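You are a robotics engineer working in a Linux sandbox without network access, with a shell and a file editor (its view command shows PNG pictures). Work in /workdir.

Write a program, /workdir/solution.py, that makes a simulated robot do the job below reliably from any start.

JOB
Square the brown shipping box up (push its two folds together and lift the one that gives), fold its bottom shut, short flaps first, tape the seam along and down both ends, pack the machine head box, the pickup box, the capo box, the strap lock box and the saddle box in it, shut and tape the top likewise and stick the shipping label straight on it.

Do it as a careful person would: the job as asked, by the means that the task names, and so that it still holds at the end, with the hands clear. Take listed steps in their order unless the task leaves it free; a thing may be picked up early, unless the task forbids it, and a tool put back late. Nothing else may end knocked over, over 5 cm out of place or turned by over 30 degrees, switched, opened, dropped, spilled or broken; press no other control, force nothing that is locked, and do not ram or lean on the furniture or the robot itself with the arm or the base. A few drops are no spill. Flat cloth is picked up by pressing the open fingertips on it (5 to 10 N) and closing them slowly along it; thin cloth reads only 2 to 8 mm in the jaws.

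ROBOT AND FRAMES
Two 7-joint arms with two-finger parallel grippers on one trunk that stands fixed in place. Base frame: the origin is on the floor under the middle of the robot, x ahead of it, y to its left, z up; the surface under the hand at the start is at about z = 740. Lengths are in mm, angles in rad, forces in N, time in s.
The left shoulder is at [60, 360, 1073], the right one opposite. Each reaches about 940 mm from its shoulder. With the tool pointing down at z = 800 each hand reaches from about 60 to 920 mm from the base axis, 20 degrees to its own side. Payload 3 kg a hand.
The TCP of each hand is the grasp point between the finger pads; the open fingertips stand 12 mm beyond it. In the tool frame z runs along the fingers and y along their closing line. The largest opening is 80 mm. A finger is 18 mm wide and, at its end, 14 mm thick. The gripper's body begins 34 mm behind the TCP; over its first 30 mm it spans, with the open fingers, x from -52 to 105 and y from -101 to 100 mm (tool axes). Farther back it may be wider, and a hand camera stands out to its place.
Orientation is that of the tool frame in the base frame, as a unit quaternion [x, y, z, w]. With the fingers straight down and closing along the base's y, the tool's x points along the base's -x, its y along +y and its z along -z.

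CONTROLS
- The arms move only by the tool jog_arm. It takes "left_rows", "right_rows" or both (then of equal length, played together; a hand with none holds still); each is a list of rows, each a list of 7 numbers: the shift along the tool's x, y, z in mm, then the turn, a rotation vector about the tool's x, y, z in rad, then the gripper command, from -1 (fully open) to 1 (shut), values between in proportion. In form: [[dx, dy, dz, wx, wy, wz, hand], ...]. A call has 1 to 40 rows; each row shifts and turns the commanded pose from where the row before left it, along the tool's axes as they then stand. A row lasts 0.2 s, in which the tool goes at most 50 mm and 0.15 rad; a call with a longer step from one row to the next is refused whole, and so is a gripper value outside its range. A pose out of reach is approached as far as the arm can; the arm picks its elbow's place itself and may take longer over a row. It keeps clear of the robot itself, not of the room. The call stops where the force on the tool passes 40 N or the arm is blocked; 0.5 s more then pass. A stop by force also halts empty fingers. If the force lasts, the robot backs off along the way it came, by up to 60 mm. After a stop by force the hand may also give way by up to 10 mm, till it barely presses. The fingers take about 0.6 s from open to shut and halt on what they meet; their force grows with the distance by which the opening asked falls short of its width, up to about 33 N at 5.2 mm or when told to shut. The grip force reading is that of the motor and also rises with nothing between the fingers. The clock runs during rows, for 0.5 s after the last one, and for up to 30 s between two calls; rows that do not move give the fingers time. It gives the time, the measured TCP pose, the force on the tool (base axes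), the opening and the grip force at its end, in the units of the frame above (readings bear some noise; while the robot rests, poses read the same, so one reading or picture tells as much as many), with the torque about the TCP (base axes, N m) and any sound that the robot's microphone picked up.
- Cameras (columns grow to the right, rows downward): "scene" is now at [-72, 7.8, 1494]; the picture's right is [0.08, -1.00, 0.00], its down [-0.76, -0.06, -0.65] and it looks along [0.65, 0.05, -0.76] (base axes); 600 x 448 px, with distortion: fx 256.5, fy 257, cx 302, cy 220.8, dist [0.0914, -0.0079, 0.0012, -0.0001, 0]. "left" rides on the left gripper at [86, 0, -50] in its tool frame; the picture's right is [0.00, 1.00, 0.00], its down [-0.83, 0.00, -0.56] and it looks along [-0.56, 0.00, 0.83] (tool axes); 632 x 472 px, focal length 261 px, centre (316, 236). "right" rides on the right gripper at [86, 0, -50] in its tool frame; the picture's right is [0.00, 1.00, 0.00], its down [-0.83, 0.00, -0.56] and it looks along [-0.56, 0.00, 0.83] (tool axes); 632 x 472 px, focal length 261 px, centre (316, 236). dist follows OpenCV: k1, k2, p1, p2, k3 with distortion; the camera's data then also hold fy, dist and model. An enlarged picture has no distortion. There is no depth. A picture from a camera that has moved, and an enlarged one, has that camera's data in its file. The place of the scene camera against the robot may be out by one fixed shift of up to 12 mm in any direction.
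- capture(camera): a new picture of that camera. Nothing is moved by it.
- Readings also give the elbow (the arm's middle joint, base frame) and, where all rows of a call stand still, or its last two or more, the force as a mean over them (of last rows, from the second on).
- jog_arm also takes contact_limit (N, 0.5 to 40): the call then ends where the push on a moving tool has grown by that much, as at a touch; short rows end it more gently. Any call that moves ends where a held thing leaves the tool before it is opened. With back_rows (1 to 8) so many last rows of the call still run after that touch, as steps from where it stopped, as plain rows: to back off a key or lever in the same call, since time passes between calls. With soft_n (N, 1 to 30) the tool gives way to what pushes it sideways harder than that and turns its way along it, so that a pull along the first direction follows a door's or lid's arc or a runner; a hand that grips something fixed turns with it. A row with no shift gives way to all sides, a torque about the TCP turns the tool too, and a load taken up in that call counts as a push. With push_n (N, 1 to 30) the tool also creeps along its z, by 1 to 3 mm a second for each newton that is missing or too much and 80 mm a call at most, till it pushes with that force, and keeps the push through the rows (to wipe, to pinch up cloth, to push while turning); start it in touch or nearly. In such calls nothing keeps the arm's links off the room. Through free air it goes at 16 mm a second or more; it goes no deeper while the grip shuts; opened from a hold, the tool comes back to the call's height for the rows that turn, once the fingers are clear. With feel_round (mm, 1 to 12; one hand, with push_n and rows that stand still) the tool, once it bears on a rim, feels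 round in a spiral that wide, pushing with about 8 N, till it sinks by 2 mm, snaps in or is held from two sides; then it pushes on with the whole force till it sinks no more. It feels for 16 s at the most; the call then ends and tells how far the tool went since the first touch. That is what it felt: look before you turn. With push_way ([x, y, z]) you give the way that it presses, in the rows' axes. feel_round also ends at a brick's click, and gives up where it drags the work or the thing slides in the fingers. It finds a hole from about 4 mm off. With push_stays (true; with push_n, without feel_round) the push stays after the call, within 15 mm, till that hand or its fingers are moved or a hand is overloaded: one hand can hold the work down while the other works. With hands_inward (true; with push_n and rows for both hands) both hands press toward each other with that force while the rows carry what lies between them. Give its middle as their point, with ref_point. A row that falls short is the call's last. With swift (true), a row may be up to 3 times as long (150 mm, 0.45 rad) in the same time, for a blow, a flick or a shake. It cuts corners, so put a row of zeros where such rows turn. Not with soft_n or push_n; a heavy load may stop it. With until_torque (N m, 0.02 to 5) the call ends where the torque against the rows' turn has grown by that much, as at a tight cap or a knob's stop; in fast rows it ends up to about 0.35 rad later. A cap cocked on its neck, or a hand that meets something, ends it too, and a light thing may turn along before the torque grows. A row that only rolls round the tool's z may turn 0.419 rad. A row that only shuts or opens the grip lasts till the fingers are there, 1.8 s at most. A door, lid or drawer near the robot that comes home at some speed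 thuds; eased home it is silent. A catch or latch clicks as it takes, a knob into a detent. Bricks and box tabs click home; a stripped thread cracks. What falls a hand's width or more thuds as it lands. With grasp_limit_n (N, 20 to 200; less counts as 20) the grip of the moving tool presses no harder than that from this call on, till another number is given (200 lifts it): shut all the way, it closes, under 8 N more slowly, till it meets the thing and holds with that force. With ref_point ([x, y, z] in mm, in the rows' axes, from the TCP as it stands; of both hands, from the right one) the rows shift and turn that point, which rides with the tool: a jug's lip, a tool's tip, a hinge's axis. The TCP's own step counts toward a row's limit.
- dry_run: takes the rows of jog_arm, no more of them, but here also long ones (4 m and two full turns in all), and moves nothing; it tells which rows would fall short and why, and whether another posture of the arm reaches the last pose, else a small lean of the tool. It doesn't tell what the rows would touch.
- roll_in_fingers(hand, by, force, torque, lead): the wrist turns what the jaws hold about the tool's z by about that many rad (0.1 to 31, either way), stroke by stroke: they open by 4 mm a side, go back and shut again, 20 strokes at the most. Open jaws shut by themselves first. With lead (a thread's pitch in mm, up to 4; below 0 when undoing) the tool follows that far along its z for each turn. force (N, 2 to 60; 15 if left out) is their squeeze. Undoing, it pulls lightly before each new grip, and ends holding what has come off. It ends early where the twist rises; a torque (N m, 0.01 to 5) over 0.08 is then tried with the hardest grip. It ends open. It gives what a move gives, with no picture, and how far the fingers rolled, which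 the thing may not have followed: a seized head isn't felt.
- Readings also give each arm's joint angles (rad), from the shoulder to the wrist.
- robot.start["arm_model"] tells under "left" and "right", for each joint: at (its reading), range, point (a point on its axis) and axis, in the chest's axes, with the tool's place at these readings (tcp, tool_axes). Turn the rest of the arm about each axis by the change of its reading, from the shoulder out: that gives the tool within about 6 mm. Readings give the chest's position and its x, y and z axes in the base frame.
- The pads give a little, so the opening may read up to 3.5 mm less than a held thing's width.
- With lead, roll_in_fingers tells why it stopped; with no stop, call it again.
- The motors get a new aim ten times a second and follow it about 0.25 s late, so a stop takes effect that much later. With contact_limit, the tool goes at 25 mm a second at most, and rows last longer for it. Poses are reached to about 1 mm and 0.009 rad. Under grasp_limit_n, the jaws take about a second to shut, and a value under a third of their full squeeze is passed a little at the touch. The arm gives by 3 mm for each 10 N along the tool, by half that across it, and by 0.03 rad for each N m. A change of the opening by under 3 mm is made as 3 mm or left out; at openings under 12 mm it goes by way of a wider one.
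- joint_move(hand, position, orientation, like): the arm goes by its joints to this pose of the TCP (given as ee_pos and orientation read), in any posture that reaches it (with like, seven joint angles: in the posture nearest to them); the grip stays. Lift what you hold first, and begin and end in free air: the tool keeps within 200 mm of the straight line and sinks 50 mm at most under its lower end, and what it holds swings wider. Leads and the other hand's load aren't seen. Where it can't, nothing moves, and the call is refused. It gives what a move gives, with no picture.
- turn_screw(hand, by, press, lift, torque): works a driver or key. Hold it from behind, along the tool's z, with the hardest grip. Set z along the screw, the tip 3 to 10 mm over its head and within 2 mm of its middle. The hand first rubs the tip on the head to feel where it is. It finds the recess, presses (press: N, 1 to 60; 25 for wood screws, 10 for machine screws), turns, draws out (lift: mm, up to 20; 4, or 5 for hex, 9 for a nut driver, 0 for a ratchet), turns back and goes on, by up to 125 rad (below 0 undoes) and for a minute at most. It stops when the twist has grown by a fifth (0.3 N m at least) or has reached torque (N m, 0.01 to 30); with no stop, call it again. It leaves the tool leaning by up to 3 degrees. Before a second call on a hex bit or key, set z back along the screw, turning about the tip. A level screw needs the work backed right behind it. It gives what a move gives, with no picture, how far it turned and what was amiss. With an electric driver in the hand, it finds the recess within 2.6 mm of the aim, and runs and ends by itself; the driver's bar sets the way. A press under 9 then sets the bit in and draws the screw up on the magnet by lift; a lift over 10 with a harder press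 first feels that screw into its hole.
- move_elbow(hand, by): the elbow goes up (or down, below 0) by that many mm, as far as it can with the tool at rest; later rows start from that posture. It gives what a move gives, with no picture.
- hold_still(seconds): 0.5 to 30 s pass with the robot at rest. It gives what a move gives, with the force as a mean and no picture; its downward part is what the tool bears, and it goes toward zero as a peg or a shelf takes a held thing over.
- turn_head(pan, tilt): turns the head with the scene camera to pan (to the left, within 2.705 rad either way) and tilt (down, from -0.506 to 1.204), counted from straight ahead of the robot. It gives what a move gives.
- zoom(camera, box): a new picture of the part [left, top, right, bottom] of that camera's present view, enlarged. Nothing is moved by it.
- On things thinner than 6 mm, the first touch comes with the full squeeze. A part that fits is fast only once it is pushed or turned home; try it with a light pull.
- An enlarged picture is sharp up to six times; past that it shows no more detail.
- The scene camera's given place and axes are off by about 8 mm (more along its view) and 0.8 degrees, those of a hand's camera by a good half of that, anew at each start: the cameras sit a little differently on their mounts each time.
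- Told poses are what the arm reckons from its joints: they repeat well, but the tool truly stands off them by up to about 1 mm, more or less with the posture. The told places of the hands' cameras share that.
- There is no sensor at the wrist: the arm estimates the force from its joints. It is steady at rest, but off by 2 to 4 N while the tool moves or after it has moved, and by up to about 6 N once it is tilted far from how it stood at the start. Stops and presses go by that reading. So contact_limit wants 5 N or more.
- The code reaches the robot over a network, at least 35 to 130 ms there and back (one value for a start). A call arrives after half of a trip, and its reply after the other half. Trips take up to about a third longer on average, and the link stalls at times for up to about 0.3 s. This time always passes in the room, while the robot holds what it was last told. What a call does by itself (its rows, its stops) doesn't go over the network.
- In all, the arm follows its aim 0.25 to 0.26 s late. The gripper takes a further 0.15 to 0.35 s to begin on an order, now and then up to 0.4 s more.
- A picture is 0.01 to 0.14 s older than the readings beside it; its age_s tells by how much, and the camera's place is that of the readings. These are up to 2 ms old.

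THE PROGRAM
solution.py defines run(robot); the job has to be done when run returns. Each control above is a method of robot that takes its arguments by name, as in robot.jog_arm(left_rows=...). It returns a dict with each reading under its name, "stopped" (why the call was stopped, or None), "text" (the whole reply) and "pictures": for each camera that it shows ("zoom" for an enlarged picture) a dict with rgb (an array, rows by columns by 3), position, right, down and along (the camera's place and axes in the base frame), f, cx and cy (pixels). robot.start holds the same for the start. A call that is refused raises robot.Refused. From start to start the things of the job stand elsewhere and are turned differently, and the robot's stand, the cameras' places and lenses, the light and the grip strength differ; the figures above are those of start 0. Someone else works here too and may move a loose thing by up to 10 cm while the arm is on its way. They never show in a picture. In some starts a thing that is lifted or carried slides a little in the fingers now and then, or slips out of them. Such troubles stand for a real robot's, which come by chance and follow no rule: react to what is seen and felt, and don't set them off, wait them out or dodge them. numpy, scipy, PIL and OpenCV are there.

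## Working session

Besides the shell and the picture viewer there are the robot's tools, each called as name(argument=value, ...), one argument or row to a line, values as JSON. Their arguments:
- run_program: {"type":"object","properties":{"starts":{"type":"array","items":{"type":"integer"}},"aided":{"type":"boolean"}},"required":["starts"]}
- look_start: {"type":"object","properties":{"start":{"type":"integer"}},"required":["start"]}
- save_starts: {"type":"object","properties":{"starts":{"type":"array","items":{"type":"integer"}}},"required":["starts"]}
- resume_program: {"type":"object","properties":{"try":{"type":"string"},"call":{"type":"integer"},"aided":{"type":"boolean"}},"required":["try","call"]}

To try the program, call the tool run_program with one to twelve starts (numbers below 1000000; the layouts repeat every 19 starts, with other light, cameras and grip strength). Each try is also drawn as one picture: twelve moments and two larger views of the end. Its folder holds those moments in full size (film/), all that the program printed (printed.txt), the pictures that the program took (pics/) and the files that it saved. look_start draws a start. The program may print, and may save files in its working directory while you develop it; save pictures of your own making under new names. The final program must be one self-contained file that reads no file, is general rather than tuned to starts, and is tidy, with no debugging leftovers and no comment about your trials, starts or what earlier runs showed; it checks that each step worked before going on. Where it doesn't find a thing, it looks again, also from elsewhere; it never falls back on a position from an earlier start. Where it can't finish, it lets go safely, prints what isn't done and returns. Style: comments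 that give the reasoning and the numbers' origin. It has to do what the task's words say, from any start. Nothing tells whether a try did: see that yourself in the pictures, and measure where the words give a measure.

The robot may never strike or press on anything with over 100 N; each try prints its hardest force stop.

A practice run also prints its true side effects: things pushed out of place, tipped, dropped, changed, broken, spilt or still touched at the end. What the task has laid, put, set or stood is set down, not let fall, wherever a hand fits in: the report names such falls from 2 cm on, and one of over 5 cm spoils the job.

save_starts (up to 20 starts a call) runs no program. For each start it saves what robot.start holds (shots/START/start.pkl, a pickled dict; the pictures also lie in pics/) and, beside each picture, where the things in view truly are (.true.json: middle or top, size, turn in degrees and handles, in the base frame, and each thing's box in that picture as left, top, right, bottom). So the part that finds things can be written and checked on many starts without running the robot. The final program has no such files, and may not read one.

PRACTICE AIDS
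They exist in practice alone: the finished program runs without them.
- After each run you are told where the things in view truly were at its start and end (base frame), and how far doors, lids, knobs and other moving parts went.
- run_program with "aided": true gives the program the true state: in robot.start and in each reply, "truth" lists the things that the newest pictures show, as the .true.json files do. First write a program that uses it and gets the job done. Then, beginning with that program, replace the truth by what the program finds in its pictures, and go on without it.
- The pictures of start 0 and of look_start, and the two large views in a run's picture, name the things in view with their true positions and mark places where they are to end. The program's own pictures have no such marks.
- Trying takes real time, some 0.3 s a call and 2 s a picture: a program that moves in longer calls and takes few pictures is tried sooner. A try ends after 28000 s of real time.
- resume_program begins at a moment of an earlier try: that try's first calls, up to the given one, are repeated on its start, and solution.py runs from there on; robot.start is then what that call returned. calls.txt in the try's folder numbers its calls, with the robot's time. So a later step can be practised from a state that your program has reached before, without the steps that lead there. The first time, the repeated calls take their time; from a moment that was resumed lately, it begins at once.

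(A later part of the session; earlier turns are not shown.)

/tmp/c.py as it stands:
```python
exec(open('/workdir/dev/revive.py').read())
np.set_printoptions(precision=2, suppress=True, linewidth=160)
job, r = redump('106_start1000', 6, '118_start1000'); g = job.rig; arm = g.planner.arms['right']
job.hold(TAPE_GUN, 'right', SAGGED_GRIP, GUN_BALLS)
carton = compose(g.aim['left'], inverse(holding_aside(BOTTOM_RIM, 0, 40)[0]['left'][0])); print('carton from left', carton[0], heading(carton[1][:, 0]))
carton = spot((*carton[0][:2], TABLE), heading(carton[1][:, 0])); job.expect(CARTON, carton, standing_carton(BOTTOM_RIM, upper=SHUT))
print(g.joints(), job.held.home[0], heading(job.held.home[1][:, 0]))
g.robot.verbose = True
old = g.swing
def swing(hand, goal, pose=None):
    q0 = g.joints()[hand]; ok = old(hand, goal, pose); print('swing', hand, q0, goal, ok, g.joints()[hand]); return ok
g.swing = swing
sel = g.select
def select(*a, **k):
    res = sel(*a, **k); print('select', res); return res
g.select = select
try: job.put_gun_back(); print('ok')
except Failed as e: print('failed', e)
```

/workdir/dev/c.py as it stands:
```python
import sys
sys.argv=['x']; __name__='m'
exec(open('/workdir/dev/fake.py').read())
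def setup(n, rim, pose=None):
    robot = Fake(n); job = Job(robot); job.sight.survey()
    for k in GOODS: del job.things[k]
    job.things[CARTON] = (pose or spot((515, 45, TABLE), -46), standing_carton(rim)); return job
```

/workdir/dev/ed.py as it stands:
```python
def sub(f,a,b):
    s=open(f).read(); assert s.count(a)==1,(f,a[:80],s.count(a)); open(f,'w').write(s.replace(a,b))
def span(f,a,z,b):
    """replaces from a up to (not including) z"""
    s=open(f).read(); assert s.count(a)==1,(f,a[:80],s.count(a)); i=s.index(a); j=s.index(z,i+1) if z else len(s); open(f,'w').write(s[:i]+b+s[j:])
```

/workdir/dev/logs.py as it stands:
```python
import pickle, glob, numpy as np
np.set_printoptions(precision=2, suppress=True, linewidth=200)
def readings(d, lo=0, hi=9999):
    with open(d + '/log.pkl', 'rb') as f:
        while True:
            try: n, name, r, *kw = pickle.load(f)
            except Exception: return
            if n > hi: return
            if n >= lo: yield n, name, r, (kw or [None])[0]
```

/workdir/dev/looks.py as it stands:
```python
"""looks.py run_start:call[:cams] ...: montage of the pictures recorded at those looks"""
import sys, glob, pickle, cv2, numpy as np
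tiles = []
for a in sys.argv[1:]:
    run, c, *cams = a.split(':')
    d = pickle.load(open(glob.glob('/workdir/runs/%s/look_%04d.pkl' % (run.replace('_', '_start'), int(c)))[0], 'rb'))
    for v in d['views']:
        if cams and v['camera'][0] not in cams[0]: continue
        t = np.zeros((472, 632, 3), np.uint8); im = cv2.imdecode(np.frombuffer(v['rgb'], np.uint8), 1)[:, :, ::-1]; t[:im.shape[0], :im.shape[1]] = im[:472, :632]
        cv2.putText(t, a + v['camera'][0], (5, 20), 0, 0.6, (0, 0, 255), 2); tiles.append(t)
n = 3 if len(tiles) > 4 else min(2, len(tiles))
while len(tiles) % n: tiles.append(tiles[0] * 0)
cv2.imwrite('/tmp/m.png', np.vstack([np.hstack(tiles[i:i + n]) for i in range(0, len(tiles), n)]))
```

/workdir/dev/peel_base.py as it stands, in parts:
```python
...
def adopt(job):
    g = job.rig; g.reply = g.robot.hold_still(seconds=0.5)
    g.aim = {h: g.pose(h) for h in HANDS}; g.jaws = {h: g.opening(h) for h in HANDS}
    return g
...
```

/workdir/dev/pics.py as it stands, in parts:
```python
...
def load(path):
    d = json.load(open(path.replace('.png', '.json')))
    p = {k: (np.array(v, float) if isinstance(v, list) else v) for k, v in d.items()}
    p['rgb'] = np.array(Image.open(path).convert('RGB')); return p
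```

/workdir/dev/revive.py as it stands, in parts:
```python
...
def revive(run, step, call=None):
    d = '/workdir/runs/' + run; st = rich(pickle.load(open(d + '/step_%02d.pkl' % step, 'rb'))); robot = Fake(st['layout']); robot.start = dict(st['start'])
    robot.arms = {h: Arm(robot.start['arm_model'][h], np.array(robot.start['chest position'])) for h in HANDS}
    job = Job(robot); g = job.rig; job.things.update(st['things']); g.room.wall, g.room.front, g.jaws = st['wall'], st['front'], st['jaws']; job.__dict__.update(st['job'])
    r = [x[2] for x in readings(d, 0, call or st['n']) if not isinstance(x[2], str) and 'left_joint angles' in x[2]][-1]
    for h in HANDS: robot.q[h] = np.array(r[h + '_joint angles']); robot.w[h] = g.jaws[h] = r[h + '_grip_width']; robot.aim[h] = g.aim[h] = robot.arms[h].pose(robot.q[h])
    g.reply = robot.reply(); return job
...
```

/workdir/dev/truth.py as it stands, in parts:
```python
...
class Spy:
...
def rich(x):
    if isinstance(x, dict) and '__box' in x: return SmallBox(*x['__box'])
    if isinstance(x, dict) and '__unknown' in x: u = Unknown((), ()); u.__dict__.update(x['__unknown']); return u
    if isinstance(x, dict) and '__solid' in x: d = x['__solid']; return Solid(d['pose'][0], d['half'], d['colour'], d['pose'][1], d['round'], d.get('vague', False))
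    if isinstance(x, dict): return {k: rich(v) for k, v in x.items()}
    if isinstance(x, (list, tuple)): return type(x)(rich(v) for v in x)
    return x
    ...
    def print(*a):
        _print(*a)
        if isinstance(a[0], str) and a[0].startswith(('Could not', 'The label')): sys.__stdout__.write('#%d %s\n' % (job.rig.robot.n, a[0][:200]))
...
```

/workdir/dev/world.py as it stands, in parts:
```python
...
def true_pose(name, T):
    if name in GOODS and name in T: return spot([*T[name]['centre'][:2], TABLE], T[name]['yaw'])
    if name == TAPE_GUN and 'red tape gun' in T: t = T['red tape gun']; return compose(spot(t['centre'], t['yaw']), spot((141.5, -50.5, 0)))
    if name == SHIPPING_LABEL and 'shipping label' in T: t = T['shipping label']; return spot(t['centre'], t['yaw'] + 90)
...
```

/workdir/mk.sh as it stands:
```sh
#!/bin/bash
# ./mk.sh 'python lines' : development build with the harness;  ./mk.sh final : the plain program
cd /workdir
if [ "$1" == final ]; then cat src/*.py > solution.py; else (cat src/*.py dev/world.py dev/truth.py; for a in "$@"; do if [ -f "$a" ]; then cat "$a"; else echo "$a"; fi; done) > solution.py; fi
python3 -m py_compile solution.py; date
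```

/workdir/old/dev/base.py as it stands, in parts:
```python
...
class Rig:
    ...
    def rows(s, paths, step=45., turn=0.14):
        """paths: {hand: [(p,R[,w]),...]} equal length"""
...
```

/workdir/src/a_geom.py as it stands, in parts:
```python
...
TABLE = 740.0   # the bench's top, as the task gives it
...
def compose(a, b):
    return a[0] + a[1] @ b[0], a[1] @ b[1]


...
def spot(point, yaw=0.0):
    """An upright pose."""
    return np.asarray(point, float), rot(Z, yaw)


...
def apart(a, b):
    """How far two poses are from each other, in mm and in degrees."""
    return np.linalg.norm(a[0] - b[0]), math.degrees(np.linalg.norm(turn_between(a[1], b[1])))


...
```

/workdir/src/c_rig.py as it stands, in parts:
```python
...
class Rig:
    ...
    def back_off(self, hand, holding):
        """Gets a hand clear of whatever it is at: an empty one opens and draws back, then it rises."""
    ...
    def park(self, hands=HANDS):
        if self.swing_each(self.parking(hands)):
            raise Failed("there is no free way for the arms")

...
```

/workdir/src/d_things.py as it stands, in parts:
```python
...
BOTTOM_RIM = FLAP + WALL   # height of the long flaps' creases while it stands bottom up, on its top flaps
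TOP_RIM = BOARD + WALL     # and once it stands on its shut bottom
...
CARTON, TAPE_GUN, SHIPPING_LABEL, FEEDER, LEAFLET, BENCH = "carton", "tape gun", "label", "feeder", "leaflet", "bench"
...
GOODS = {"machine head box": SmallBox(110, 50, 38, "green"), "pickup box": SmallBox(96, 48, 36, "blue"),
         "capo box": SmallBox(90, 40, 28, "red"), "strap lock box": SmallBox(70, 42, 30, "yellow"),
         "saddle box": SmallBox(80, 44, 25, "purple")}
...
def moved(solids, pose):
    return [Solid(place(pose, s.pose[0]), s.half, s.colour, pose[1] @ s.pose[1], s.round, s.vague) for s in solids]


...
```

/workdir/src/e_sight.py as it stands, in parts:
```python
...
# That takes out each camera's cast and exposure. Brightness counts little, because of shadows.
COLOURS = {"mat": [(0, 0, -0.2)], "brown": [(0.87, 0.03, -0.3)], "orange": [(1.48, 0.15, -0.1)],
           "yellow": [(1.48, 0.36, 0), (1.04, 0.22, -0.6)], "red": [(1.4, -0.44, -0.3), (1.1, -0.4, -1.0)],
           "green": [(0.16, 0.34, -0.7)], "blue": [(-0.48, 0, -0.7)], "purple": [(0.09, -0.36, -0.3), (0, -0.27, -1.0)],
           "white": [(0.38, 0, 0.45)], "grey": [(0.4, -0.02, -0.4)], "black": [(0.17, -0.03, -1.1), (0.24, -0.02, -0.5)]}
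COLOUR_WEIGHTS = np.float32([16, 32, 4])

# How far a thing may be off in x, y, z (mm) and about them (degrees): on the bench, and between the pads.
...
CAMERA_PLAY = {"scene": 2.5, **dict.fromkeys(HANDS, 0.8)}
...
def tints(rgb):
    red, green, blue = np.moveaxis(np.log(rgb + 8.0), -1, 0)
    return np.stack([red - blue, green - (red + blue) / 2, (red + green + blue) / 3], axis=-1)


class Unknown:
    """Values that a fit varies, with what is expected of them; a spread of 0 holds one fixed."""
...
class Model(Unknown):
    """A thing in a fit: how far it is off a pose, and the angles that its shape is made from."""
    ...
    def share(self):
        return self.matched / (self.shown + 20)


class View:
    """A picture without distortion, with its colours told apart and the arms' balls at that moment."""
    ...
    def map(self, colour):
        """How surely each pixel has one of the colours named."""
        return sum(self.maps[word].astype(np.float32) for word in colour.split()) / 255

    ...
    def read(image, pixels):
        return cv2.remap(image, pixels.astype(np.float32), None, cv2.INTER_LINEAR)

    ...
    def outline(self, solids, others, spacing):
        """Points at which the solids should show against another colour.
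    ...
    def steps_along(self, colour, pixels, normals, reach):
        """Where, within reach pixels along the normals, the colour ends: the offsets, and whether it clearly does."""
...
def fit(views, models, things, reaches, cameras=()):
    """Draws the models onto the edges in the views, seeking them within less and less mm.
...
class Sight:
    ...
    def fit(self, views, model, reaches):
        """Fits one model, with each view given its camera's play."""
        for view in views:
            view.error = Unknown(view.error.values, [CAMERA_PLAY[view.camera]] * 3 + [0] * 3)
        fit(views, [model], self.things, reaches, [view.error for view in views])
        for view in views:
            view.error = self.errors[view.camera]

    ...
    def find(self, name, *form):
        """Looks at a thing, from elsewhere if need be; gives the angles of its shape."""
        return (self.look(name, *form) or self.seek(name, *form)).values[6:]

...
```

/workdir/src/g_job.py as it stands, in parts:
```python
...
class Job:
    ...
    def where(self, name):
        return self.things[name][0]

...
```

```bash
cd /workdir; grep -n "hold_still" runs/105_start1006/calls.txt; grep "== step 9" runs/106_start1006/trace.txt; cat > /tmp/t.py <<'E'
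def before(job, i):
    g = adopt(job); job.taped = {BOTTOM_RIM}; name = 'machine head box'
    g.back_off('left', False); g.park()
    for n in (CARTON, 'pickup box', 'capo box', 'saddle box', 'strap lock box'): job.sight.find(n)
    job.work[TOP_RIM] = job.where(CARTON)
    job.dropped[name] = job.where(name)
E
./mk.sh 'UNTIL=9' 'FROM=((106,1006),9)' dev/peel_base.py /tmp/t.py; (timeout 280 python3 dev/fake.py 6 9 | tail -12 | cut -c1-200)
```

```text
348:348 619.0 s hold_still
385:385 677.6 s hold_still
409:409 703.5 s hold_still
433:433 730.7 s hold_still
== step 9 at call 332, clock 553, real 1003: pack the machine head box
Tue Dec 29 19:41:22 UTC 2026
L6 [1 W(515,27,-45)n1:0.5 W(515,27,-48)n1:0.5] [6 E-14] [9 0.5#4] clock 349 cpu 49 
```

resume_program(
  try="runs/105_start1006",
  call=385,
  aided=true,
)

```text
start 1006: the program ran to its end; ended at 809 s after 98 calls; force stops 0; side effects: none; picture: runs/119_start1006/film.png
truly, at the start (base frame, mm): brown shipping box middle [600.0, 176.0, 742.0], turned -78.0 degrees; machine head box middle [630.0, 375.0, 759.0], turned -90.0 degrees; brown shipping box inside top [557.0, 166.0, 829.0], turned -78.0 degrees; pickup box middle [488.0, 454.0, 758.0], turned -96.0 degrees; capo box middle [729.0, 457.0, 754.0], turned 81.0 degrees; strap lock box middle [829.0, 322.0, 755.0], turned 126.0 degrees; saddle box middle [867.0, 140.0, 752.0], turned 34.0 degrees; shipping label middle [901.0, -388.0, 815.0], turned -92.0 degrees; brown shipping box back bottom flap middle [545.0, -12.0, 752.0], turned to 0.0 degrees (shut 90.0, open 0.0); brown shipping box back wall middle [637.0, 8.0, 752.0], turned to 178.0 degrees (shut 90.0, open 0.0); brown shipping box front bottom flap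 middle [508.0, 156.0, 742.0], turned to 0.0 degrees (shut 90.0, open 0.0); brown shipping box left bottom flap middle [506.0, 185.0, 749.0], turned to 0.0 degrees (shut 90.0, open 0.0); brown shipping box back top flap middle [729.0, 28.0, 752.0], turned to 0.0 degrees (shut 90.0, open 0.0); red tape gun middle [672.0, -199.0, 769.0], turned 17.0 degrees; brown shipping box left wall middle [594.0, 204.0, 749.0], turned to 2.0 degrees (shut 90.0, open 0.0); brown shipping box left top flap middle [683.0, 223.0, 749.0], turned to 0.0 degrees (shut 90.0, open 0.0)
truly, at the end (base frame, mm): brown shipping box middle [509.0, -27.0, 792.0], turned 124.0 degrees; machine head box middle [520.0, 84.0, 766.0], turned 30.0 degrees; brown shipping box inside top [582.0, 22.0, 748.0], turned 124.0 degrees; pickup box middle [488.0, 454.0, 758.0], turned -96.0 degrees; capo box middle [729.0, 457.0, 754.0], turned 81.0 degrees; strap lock box middle [829.0, 322.0, 755.0], turned 126.0 degrees; saddle box middle [839.0, 199.0, 752.0], turned 1.0 degrees; shipping label middle [901.0, -388.0, 815.0], turned -92.0 degrees; brown shipping box front top flap middle [509.0, -27.0, 887.0], turned to -0.7 degrees (shut 90.0, open 0.0); brown shipping box back top flap middle [651.0, 76.0, 887.0], turned to 0.8 degrees (shut 90.0, open 0.0); brown shipping box left top flap middle [646.0, -72.0, 883.0], turned to -0.0 degrees (shut 90.0, open 0.0); brown shipping box right top flap middle [514.0, 121.0, 883.0], turned to -0.1 degrees (shut 90.0, open 0.0); brown shipping box back wall middle [651.0, 77.0, 792.0], turned to 92.2 degrees (shut 90.0, open 0.0); brown shipping box left wall middle [646.0, -72.0, 792.0], turned to 87.8 degrees (shut 90.0, open 0.0); brown shipping box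 right wall middle [515.0, 122.0, 792.0], turned to 87.8 degrees (shut 90.0, open 0.0); brown shipping box front bottom flap middle [546.0, -3.0, 742.0], turned to 90.2 degrees (shut 90.0, open 0.0)
truly, parts that move: brown shipping box back bottom flap turns from 90 (shut) to 0 (open) degrees: 0 at the start, -10.6 to 90.3 on the way, 90.2 at the end; brown shipping box back wall turns from 90 (shut) to 0 (open) degrees: 178 at the start, 80.7 to 178 on the way, 92.2 at the end; brown shipping box front bottom flap turns from 90 (shut) to 0 (open) degrees: 0 at the start, 0 to 90.3 on the way, 90.2 at the end; brown shipping box left bottom flap turns from 90 (shut) to 0 (open) degrees: 0 at the start, -0.5 to 90.7 on the way, 89.9 at the end; brown shipping box back top flap turns from 90 (shut) to 0 (open) degrees: 0 at the start, -0.3 to 2.4 on the way, 0.8 at the end; brown shipping box left wall turns from 90 (shut) to 0 (open) degrees: 2 at the start, 2 to 99.3 on the way, 87.8 at the end; brown shipping box left top flap turns from 90 (shut) to 0 (open) degrees: 0 at the start, -1.2 to 0 on the way, -0 at the end; brown shipping box front top flap turns from 90 (shut) to 0 (open) degrees: 0 at the start, -0.7 to 2.3 on the way, -0.7 at the end
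```

```bash
cd /workdir; grep -v "^ *[0-9]* #" runs/119_start1006/trace.txt | cut -c1-150 | head -50
```

```text
resumed at clock 677.6 saved 552.8
== step 9 at call 332, clock 553, real 0: pack the machine head box
   look #338 carton slr share 0.95 of 3032 moved [ 1.  -1.2] 0.8  ERR [ 0.8 -1.6] 0.0 BOX [511.0, -29.0, 792.0] y124.0 t90 3s
   look #340 pickup box sl share 0.65 of 720 moved [-1.4 -0.6] 0.1  ERR [ 2.5 -0.1] 0.8  3s
   look #343 capo box slr share 0.87 of 648 moved [-1.5  0.2] 0.1  ERR [ 1.8 -1.8] 0.2  2s
   look #346 saddle box slr share 0.71 of 486 moved [-0.3 -0.9] -0.0  ERR [-0.1  1.2] 0.8  3s
   look #349 strap lock box slr share 0.92 of 576 moved [-0.7 -0.3] -0.8  ERR [ 0.  -1.2] 0.2  3s
   look #352 machine head box UNSEEN ['scene', 'left', 'right']
   look #354 machine head box UNSEEN ['scene']
   look #355 machine head box UNSEEN ['scene']
   look #356 machine head box UNSEEN ['scene']
   plan (0, 25) 1.5
   look #360 machine head box UNSEEN ['left']
   look #361 machine head box UNSEEN ['left']
   look #362 machine head box UNSEEN ['left']
   plan (0, 25) 1.5
   posture off by 0.11
   look #369 machine head box UNSEEN ['right']
   look #370 machine head box UNSEEN ['right']
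   look #371 machine head box UNSEEN ['right']
   plan (0, 25) 1.5
   look #377 machine head box l share 0.53 of 384 moved [-16.3  -0.4] -6.6 [2.] ERR [0.6 2.5] -0.3  1s
   plan (0, 25) 1.5
   look #381 machine head box slr share 0.73 of 408 moved [0.2 0.1] -0.5 [-0.] ERR [0.3 2.3] 0.2  3s
   plan ('left', -1, -15, 0) 0.6
   look #394 machine head box slr share 0.94 of 318 moved [0.7 1.1] 0.3  ERR [-0.4  1.2] -0.1  2s
   plan 0 1.5
   plan ('left', 1, 0, 0) 1.5
   look #410 machine head box sl share 0.80 of 696 moved [-0.6 -0.4] -0.6  ERR [-1.5 -0.3] 0.6  1s
   plan (1, -16) 0.5
   look #419 carton slr share 0.88 of 2005 moved [0.3 0.1] -0.1  ERR [ 0.6 -1.6] 0.1 BOX [511.0, -29.0, 792.0] y124.0 t90 fbf:90.2 lw:87.8 rw:87.8 3s
      peek #430 end BOX [509.0, -27.0, 792.0] y124.0 t90 fbf:90.2 lw:87.8 rw:87.8
```

```bash
cd /workdir; python3 dev/looks.py 119_1006:377 119_1006:381:l
```

```text
(no output)
```

View /tmp/m.png

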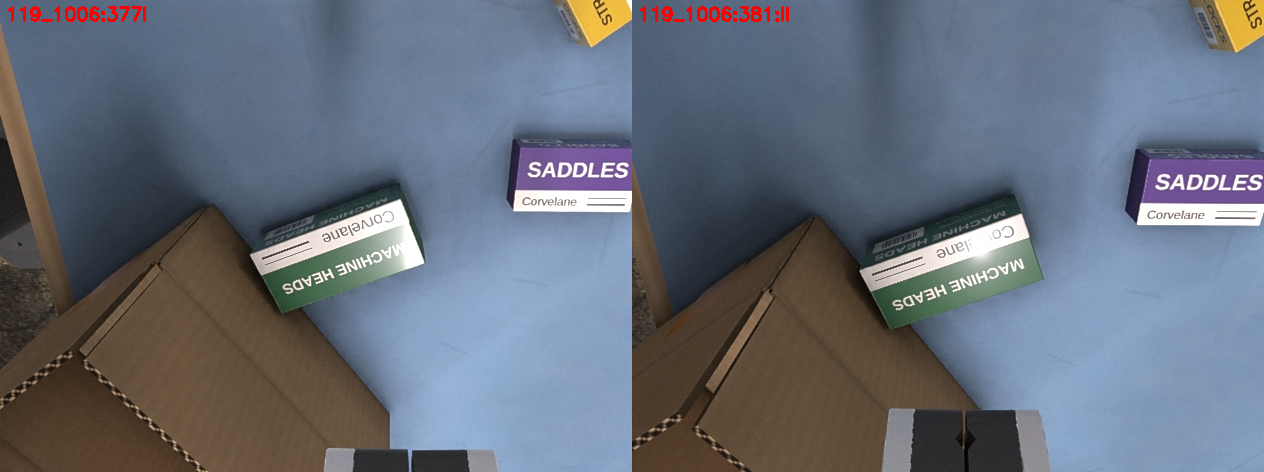

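```bash
cd /workdir; cat > /tmp/i.py <<'E'
exec(open('/workdir/dev/revive.py').read())
tiles = []
for c in (377, 381):
    d = rich(pickle.load(open('/workdir/runs/119_start1006/look_%04d.pkl' % c, 'rb')))
    for w in d['views']:
        if w['camera'] != 'left': continue
        rgb = cv2.imdecode(np.frombuffer(w['rgb'], np.uint8), 1); e = Unknown(w['error'], [0] * 6)
        v = View('left', dict(w['pic'], rgb=rgb), e, w['mat'], w['balls']); m = v.map('green white grey'); im = np.dstack([m * 255] * 3).clip(0, 255).astype(np.uint8)
        pose, solids = d['things']['machine head box']; others = [s for n, (p, ss) in d['things'].items() if n != 'machine head box' for s in moved(ss, p) if s.colour]
        part, own, pix, nor, sc, al = v.outline(moved(solids, pose), others, 6); off, clear = v.steps_along('green white grey', pix, nor, np.clip(3 / sc, 3, 60))
        for p, o, k, n in zip(pix, off, clear, nor): cv2.circle(im, tuple(np.int32(p)), 2, (0, 255, 0) if k and abs(o) < 2.5 else (255, 0, 0) if k else (0, 0, 255), -1)
        tiles.append(cv2.resize(im[150:350, 200:460], None, fx=2.4, fy=2.4))
        t = tints(cv2.blur(v.rgb, (5, 5))) - w['mat']
        if c == 377: print('side', t[203, 350], t[225, 275], t[195, 390], 'end', t[240, 418], 'top', t[290, 330], 'shadow mat', t[190, 300], t[230, 240], 'wall', t[290, 240])
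cv2.imwrite('/tmp/m.png', np.hstack(tiles))
E
python3 /tmp/i.py; ls dev
```

```text
side [ 0.05  0.15 -0.94] [ 0.02  0.01 -1.15] [-0.01  0.18 -0.8 ] end [ 0.26  0.13 -0.45] top [ 0.26  0.31 -0.32] shadow mat [ 0.03 -0.   -0.25] [ 0.06 -0.   -0.79] wall [ 0.86  0.05 -0.6 ]
brief.sh
c.py
data.py
ed.py
ends.py
faces.py
fake.py
hand.py
last.sh
layout_truth.json
layouts.py
logs.py
looks.py
mont.py
ortho.py
own.py
peel_base.py
peel_new.py
pics.py
replay.py
revive.py
slips.py
smoke.py
study.py
survey_rec.py
tape_base.py
truth.py
vis.py
world.py
```

View /tmp/m.png

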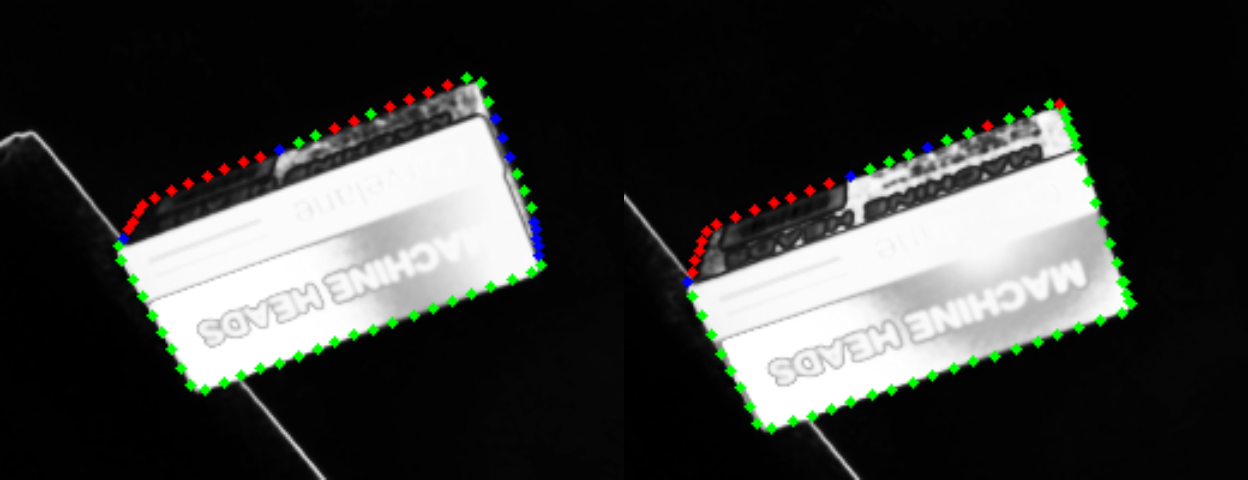

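```bash
cd /workdir; cat > /tmp/j.py <<'E'
exec(open('/workdir/dev/revive.py').read())
files = [f for f in sorted(glob.glob('/workdir/runs/1[01][0369]_start*/look_*.pkl'))]
base = dict(COLOURS); rows = []
for f in files:
    d = pickle.load(open(f, 'rb'))
    if d['kind'] != 'look' or d['name'] not in ('machine head box', 'pickup box') or d['name'] not in d['truth']: continue
    d = rich(d); name = d['name']; t = true_pose(name, d['truth']); out = []
    if apart(t, d['things'][name][0])[0] > 12 or abs(d['truth'][name]['centre'][2] - TABLE - GOODS[name].height / 2) > 2: continue
    for extra in ({}, {'green': base['green'] + [(0.05, 0.17, -1.0)]}, {'green': base['green'] + [(0.05, 0.17, -1.0)], 'blue': base['blue'] + [(-0.3, 0, -1.2)]}):
        COLOURS.update(base); COLOURS.update(extra)
        views = [View(w['camera'], dict(w['pic'], rgb=cv2.imdecode(np.frombuffer(w['rgb'], np.uint8), 1)), Unknown(w['error'], [0] * 6), w['mat'], w['balls']) for w in d['views']]
        for v in views: v.error = Unknown(v.error.values, [CAMERA_PLAY[v.camera]] * 3 + [0] * 3)
        m = Model(name, compose(t, spot((4, -3, 0), 3)), lambda: GOODS[name].solids()); fit(views, [m], d['things'], (16, 8, 5, 3), [v.error for v in views])
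        out += [m.share(), apart(t, m.pose())[0]]
    rows.append((name, out))
    if len(rows) > 70: break
for name in ('machine head box', 'pickup box'):
    a = np.array([o for n, o in rows if n == name]); print(name, len(a), 'mean', a.mean(0), 'p10', np.percentile(a, 10, axis=0), 'max', a.max(0))
E
time python3 /tmp/j.py
```

```text
machine head box 33 mean [0.81 3.26 0.86 3.29 0.85 3.28] p10 [0.64 0.39 0.78 0.38 0.77 0.37] max [ 0.96 10.74  0.96 10.33  0.96 10.49]
pickup box 38 mean [0.81 3.12 0.81 3.1  0.81 3.08] p10 [0.66 0.59 0.66 0.59 0.68 0.58] max [ 0.95 11.08  0.95 11.08  0.95 11.17]
real	0m50.638s
user	0m47.171s
sys	0m1.408s
```

```bash
cd /workdir; PYTHONPATH=dev python3 - <<'E'
from ed import *
span('src/e_sight.py', 'COLOURS = {', 'COLOUR_WEIGHTS =', '''COLOURS = {"mat": [(0, 0, -0.2)], "brown": [(0.87, 0.03, -0.3)], "orange": [(1.48, 0.15, -0.1)],
           "yellow": [(1.48, 0.36, 0), (1.04, 0.22, -0.6)], "red": [(1.4, -0.44, -0.3), (1.1, -0.4, -1.0)],
           "green": [(0.16, 0.34, -0.7), (0.05, 0.17, -1.0)], "purple": [(0.09, -0.36, -0.3), (0, -0.27, -1.0)],
           "blue": [(-0.48, 0, -0.7)], "white": [(0.38, 0, 0.45)], "grey": [(0.4, -0.02, -0.4)],
           "black": [(0.17, -0.03, -1.1), (0.24, -0.02, -0.5)]}
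''')
E
(python3 dev/fake.py 0,1,2,3,4,5,6,7,8,9 > /tmp/f1.txt 2>&1 &  python3 dev/fake.py 10,11,12,13,14,15,16,17,18 > /tmp/f2.txt 2>&1; wait); cat /tmp/f1.txt /tmp/f2.txt | cut -c1-330
```

```text
Still running in the background as job /tmp/bash_jobs.1000/2fd4251e21f1 (pid 701).
```

```bash
cat /tmp/f1.txt /tmp/f2.txt | cut -c1-330; ps aux | grep fake.py | head -3
```

```text
L0 [1 W(515,51,-42)n3:0.5 W(515,27,-48)n1:0.5 <gun [ -1. -38.] 0>] [6 E-13] [9 0.5#4] [10 0.4#1 -0.3#3] [11 -0.2#4] [16 0.3#1] clock 759 cpu 106 [('make_room>work_place>reserve_at', 35)]
L1 [1 W(491,51,-39)n11:-0.1 W(515,27,-48)n11:-0.1 W(491,51,-39)n4:0.1 W(515,27,-48)n2:0.1 1.1#1 <gun [ -3. -38.] 0>] [6 0.1 E-13 0.1] [7 -0.0#0] [9 0.6#4] [10 0.4#6 <pick r -> 500,-410> 1.5#2] [11 0.9#72 1.5#8 <capo l -> 660,420> -0.2#5] [15 0.1 0.1] [16 0.3#1] clock 809 cpu 169 [('make_room>work_place>reserve_at', 82)]
L2 [1 W(491,75,-36)n17:-0.3 W(491,75,-40)n1:0.3 W(491,51,-39)n6:0.0 W(515,51,-45)n1:0.2 <gun [ -3. -38.] 0>] [3 1.5#2] [7 0.0#0] [9 0.5#4] [10 0.7#1 -0.1#2] [11 -0.2#5] [15 E-13 0.6#1] [16 0.3#1] clock 764 cpu 210 [('make_room>work_place>reserve_at', 138)]
L3 [1 W(515,27,-45)n1:0.5 W(515,27,-48)n1:0.5] [6 E-14] [9 0.5#4] [10 -0.3#3] [11 0.7#5 <capo l -> 520,380> -0.2#5] [13 1.2#23 0.7#5 <sadd r -> 500,-370> 1.5#2] [16 0.3#1] clock 806 cpu 92 
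L4 [1 W(515,27,-45)n1:0.4 W(515,27,-48)n1:0.5] [6 E7] [9 0.4#5] [10 1.2#1 -0.3#3] [11 -0.2#5] [16 0.3#1] clock 741 cpu 66 
L5 [1 W(539,51,-44)n9:0.0 W(515,75,-42)n10:0.2 W(515,51,-42)n3:0.4 W(515,27,-48)n1:0.3 1.5#6 <gun [ 26. -28.] 0>] [6 -0.0#0 E14] [9 1.5#1 0.3#5] [10 1.5#6 <pick r -> 500,-330> 1.5#2] [11 -0.2#5] [12 0.3#28 <stra l -> 520,380>] [14 0.3#1] [16 0.3#1] clock 806 cpu 126 [('make_room>work_place>reserve_at', 40)]
L6 [1 W(515,27,-45)n1:0.5 W(515,27,-48)n1:0.5] [6 E-14] [9 0.5#4] [10 -0.0#2] [11 -0.2#4] [13 0.4#24 0.5#1 <sadd l -> 520,380>] [16 0.3#1] clock 787 cpu 76 
L7 [1 W(515,27,-45)n1:0.5 W(515,27,-48)n1:0.5 1.3#4 <sadd l -> 520,360>] [6 0.6#1 E-7] [9 0.6#4] [10 -0.3#3] [11 -0.2#5] clock 760 cpu 97 [('make_room>clear_goods>in_the_way>picking_reserve', 20)]
L8 [1 W(515,27,-45)n8:-0.0 W(515,27,-48)n2:0.1 W(491,51,-39)n7:0.1 W(515,27,-48)n2:0.1 0.6#1 <gun [-26. -28.] 0>] [6 0.1 E-13 0.1] [7 0.2#0] [9 0.3#5] [10 1.3#16 <pick l -> 600,420> -0.3#3] [11 -0.2#4] [12 0.3#1] [15 0.1 0.1] clock 777 cpu 175 [('make_room>work_place>reserve_at', 107)]
L9 [1 W(515,27,-45)n4:0.1 W(515,27,-48)n4:0.1 <sadd l -> 560,420>] [2 0.4#2] [6 0.1 E-14 0.1] [7 0.2#0] [9 0.4#5] [10 1.3#14 1.5#1 <pick r -> 540,-370> 1.5#2] [11 -0.2#5] [15 0.1 0.1] [16 0.3#1] clock 822 cpu 126 [('make_room>clear_goods>in_the_way>picking_reserve', 23), ('make_room>clear_goods>in_the_way>squaring_reserve', 18)]
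L10 [1 W(515,51,-42)n2:0.5 W(515,27,-48)n1:0.5 0.8#1 <sadd l -> 420,440>] [6 E-13] [9 0.4#4] [10 -0.0#2] [11 1.5#8 <capo l -> 520,380> -0.2#5] [13 0.3#1] clock 792 cpu 100 [('make_room>work_place>reserve_at', 24)]
L11 [1 W(491,51,-39)n6:0.0 W(515,27,-48)n1:0.5 0.6#13 <gun [-24. -29.] -18> 1.1#32 <sadd l -> 600,400>] [2 0.1#2] [6 E-13] [7 0.0#0] [9 0.5#4] [10 0.5#1 -0.3#3] [11 -0.2#5] [16 0.1] clock 806 cpu 259 [('make_room>squaring_reserve', 91), ('make_room>work_place>reserve_at', 58), ('make_room>clear_goods>in_the_way>picking_reserve',
L12 [1 W(491,75,-36)n12:-0.2 W(515,27,-48)n10:-0.1 W(515,51,-42)n14:-0.2 W(515,27,-48)n1:0.5 W(491,75,-36)n15:-0.0 W(515,27,-48)n1:0.5 0.5#1 <gun [-28. -25.] -18> <sadd l -> 620,340>] [2 0.2#2] [5 0.2#0] [6 E-6] [7 -0.0#2] [9 1.3#28 0.5#8 <mach l -> 360,300> 0.3#5] [10 1.5#46 <pick r -> 440,-410> 1.5#2] [11 -0.2#5] [12 0.3#16 <s
L13 [1 W(515,27,-45)n1:0.5 W(515,27,-48)n1:0.5] [2 1.5#1] [6 E-14] [9 1.3#44 1.5#1 <mach l -> 480,340> 0.5#4] [10 1.1#4 <pick l -> 520,380> -0.3#3] [11 -0.2#4] [13 0.8#9 <sadd l -> 520,380>] [16 0.3#1] clock 833 cpu 125 [('make_room>clear_goods>in_the_way>squaring_reserve', 24)]
L14 [1 W(515,27,-45)n1:0.5 W(515,27,-48)n1:0.5] [6 E-14] [9 0.6#4] [10 -0.1#2] [11 -0.2#5] [12 0.8#1] [13 0.6#32 <sadd l -> 520,380>] [16 0.3#1] clock 759 cpu 75 
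L15 [1 W(491,51,-39)n2:0.2 W(515,51,-45)n1:0.5] [2 0.8#1] [6 E-13] [7 0.7#2] [9 0.4#5] [10 -0.3#3] [11 -0.2#5] [13 1.5#8 <sadd l -> 520,380>] [16 0.1#1] clock 774 cpu 117 [('make_room>work_place>reserve_at', 22), ('make_room>clear_goods>in_the_way>squaring_reserve', 18)]
L16 [1 W-none W-none W(587,27,-51)n16:-0.3 W(587,27,-54)n1:0.5 W-none W(587,51,-54)n8:0.3 W-none W(587,51,-54)n10:0.3 <gun [ 17. -34.] 0>] [3 1.0#12] [5 -0.0#0] [6 -0.3 0.4#2 E-6] [9 0.5#4] [10 -0.1#2] [11 0.7#100 1.3#1 <capo l -> 540,380> -0.2#5] clock 793 cpu 255 [('make_room>work_place>reserve_at', 161)]
L17 [1 W(515,27,-45)n8:-0.1 W(515,27,-48)n3:0.1 W(515,51,-42)n4:0.1 W(515,27,-48)n1:0.2 0.8#1 <gun [-26. -28.] 0> 0.9#15 <stra l -> 540,340>] [6 0.2 E-6 0.2] [7 0.2#0] [9 0.7#56 0.6#5 <mach l -> 520,460> 0.6#4] [10 -0.3#3] [11 -0.2#5] [15 0.2 0.2] [16 0.3#0] clock 837 cpu 156 [('make_room>work_place>reserve_at', 75)]
agent     1030  0.0  0.0   4320  2644 ?        S    20:25   0:00 grep fake.py
```

```bash
cd /workdir; sleep 45; tail -1 /tmp/f2.txt | cut -c1-300; ps aux | grep -c "dev/fake.py"; ./mk.sh; cp -r src old/src_120
```

```text
L18 [1 W(587,27,-51)n8:-0.0 W(587,27,-54)n3:0.1 W(587,3,-54)n3:0.5 W(587,27,-54)n3:0.1 <gun [ 34. -18.] 0> 0.8#8 0.6#2 0.8#3 0.6#22 <sadd l -> 840,200>] [2 1.0#1] [6 E7] [9 0.5#4] [10 -0.0#2] [11 0.3#1 -0.2#5] [14 0.1#1] clock 798 cpu 135 [('make_room>work_place>reserve_at', 39), ('make_room>clear_g
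1
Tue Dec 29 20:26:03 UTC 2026
```

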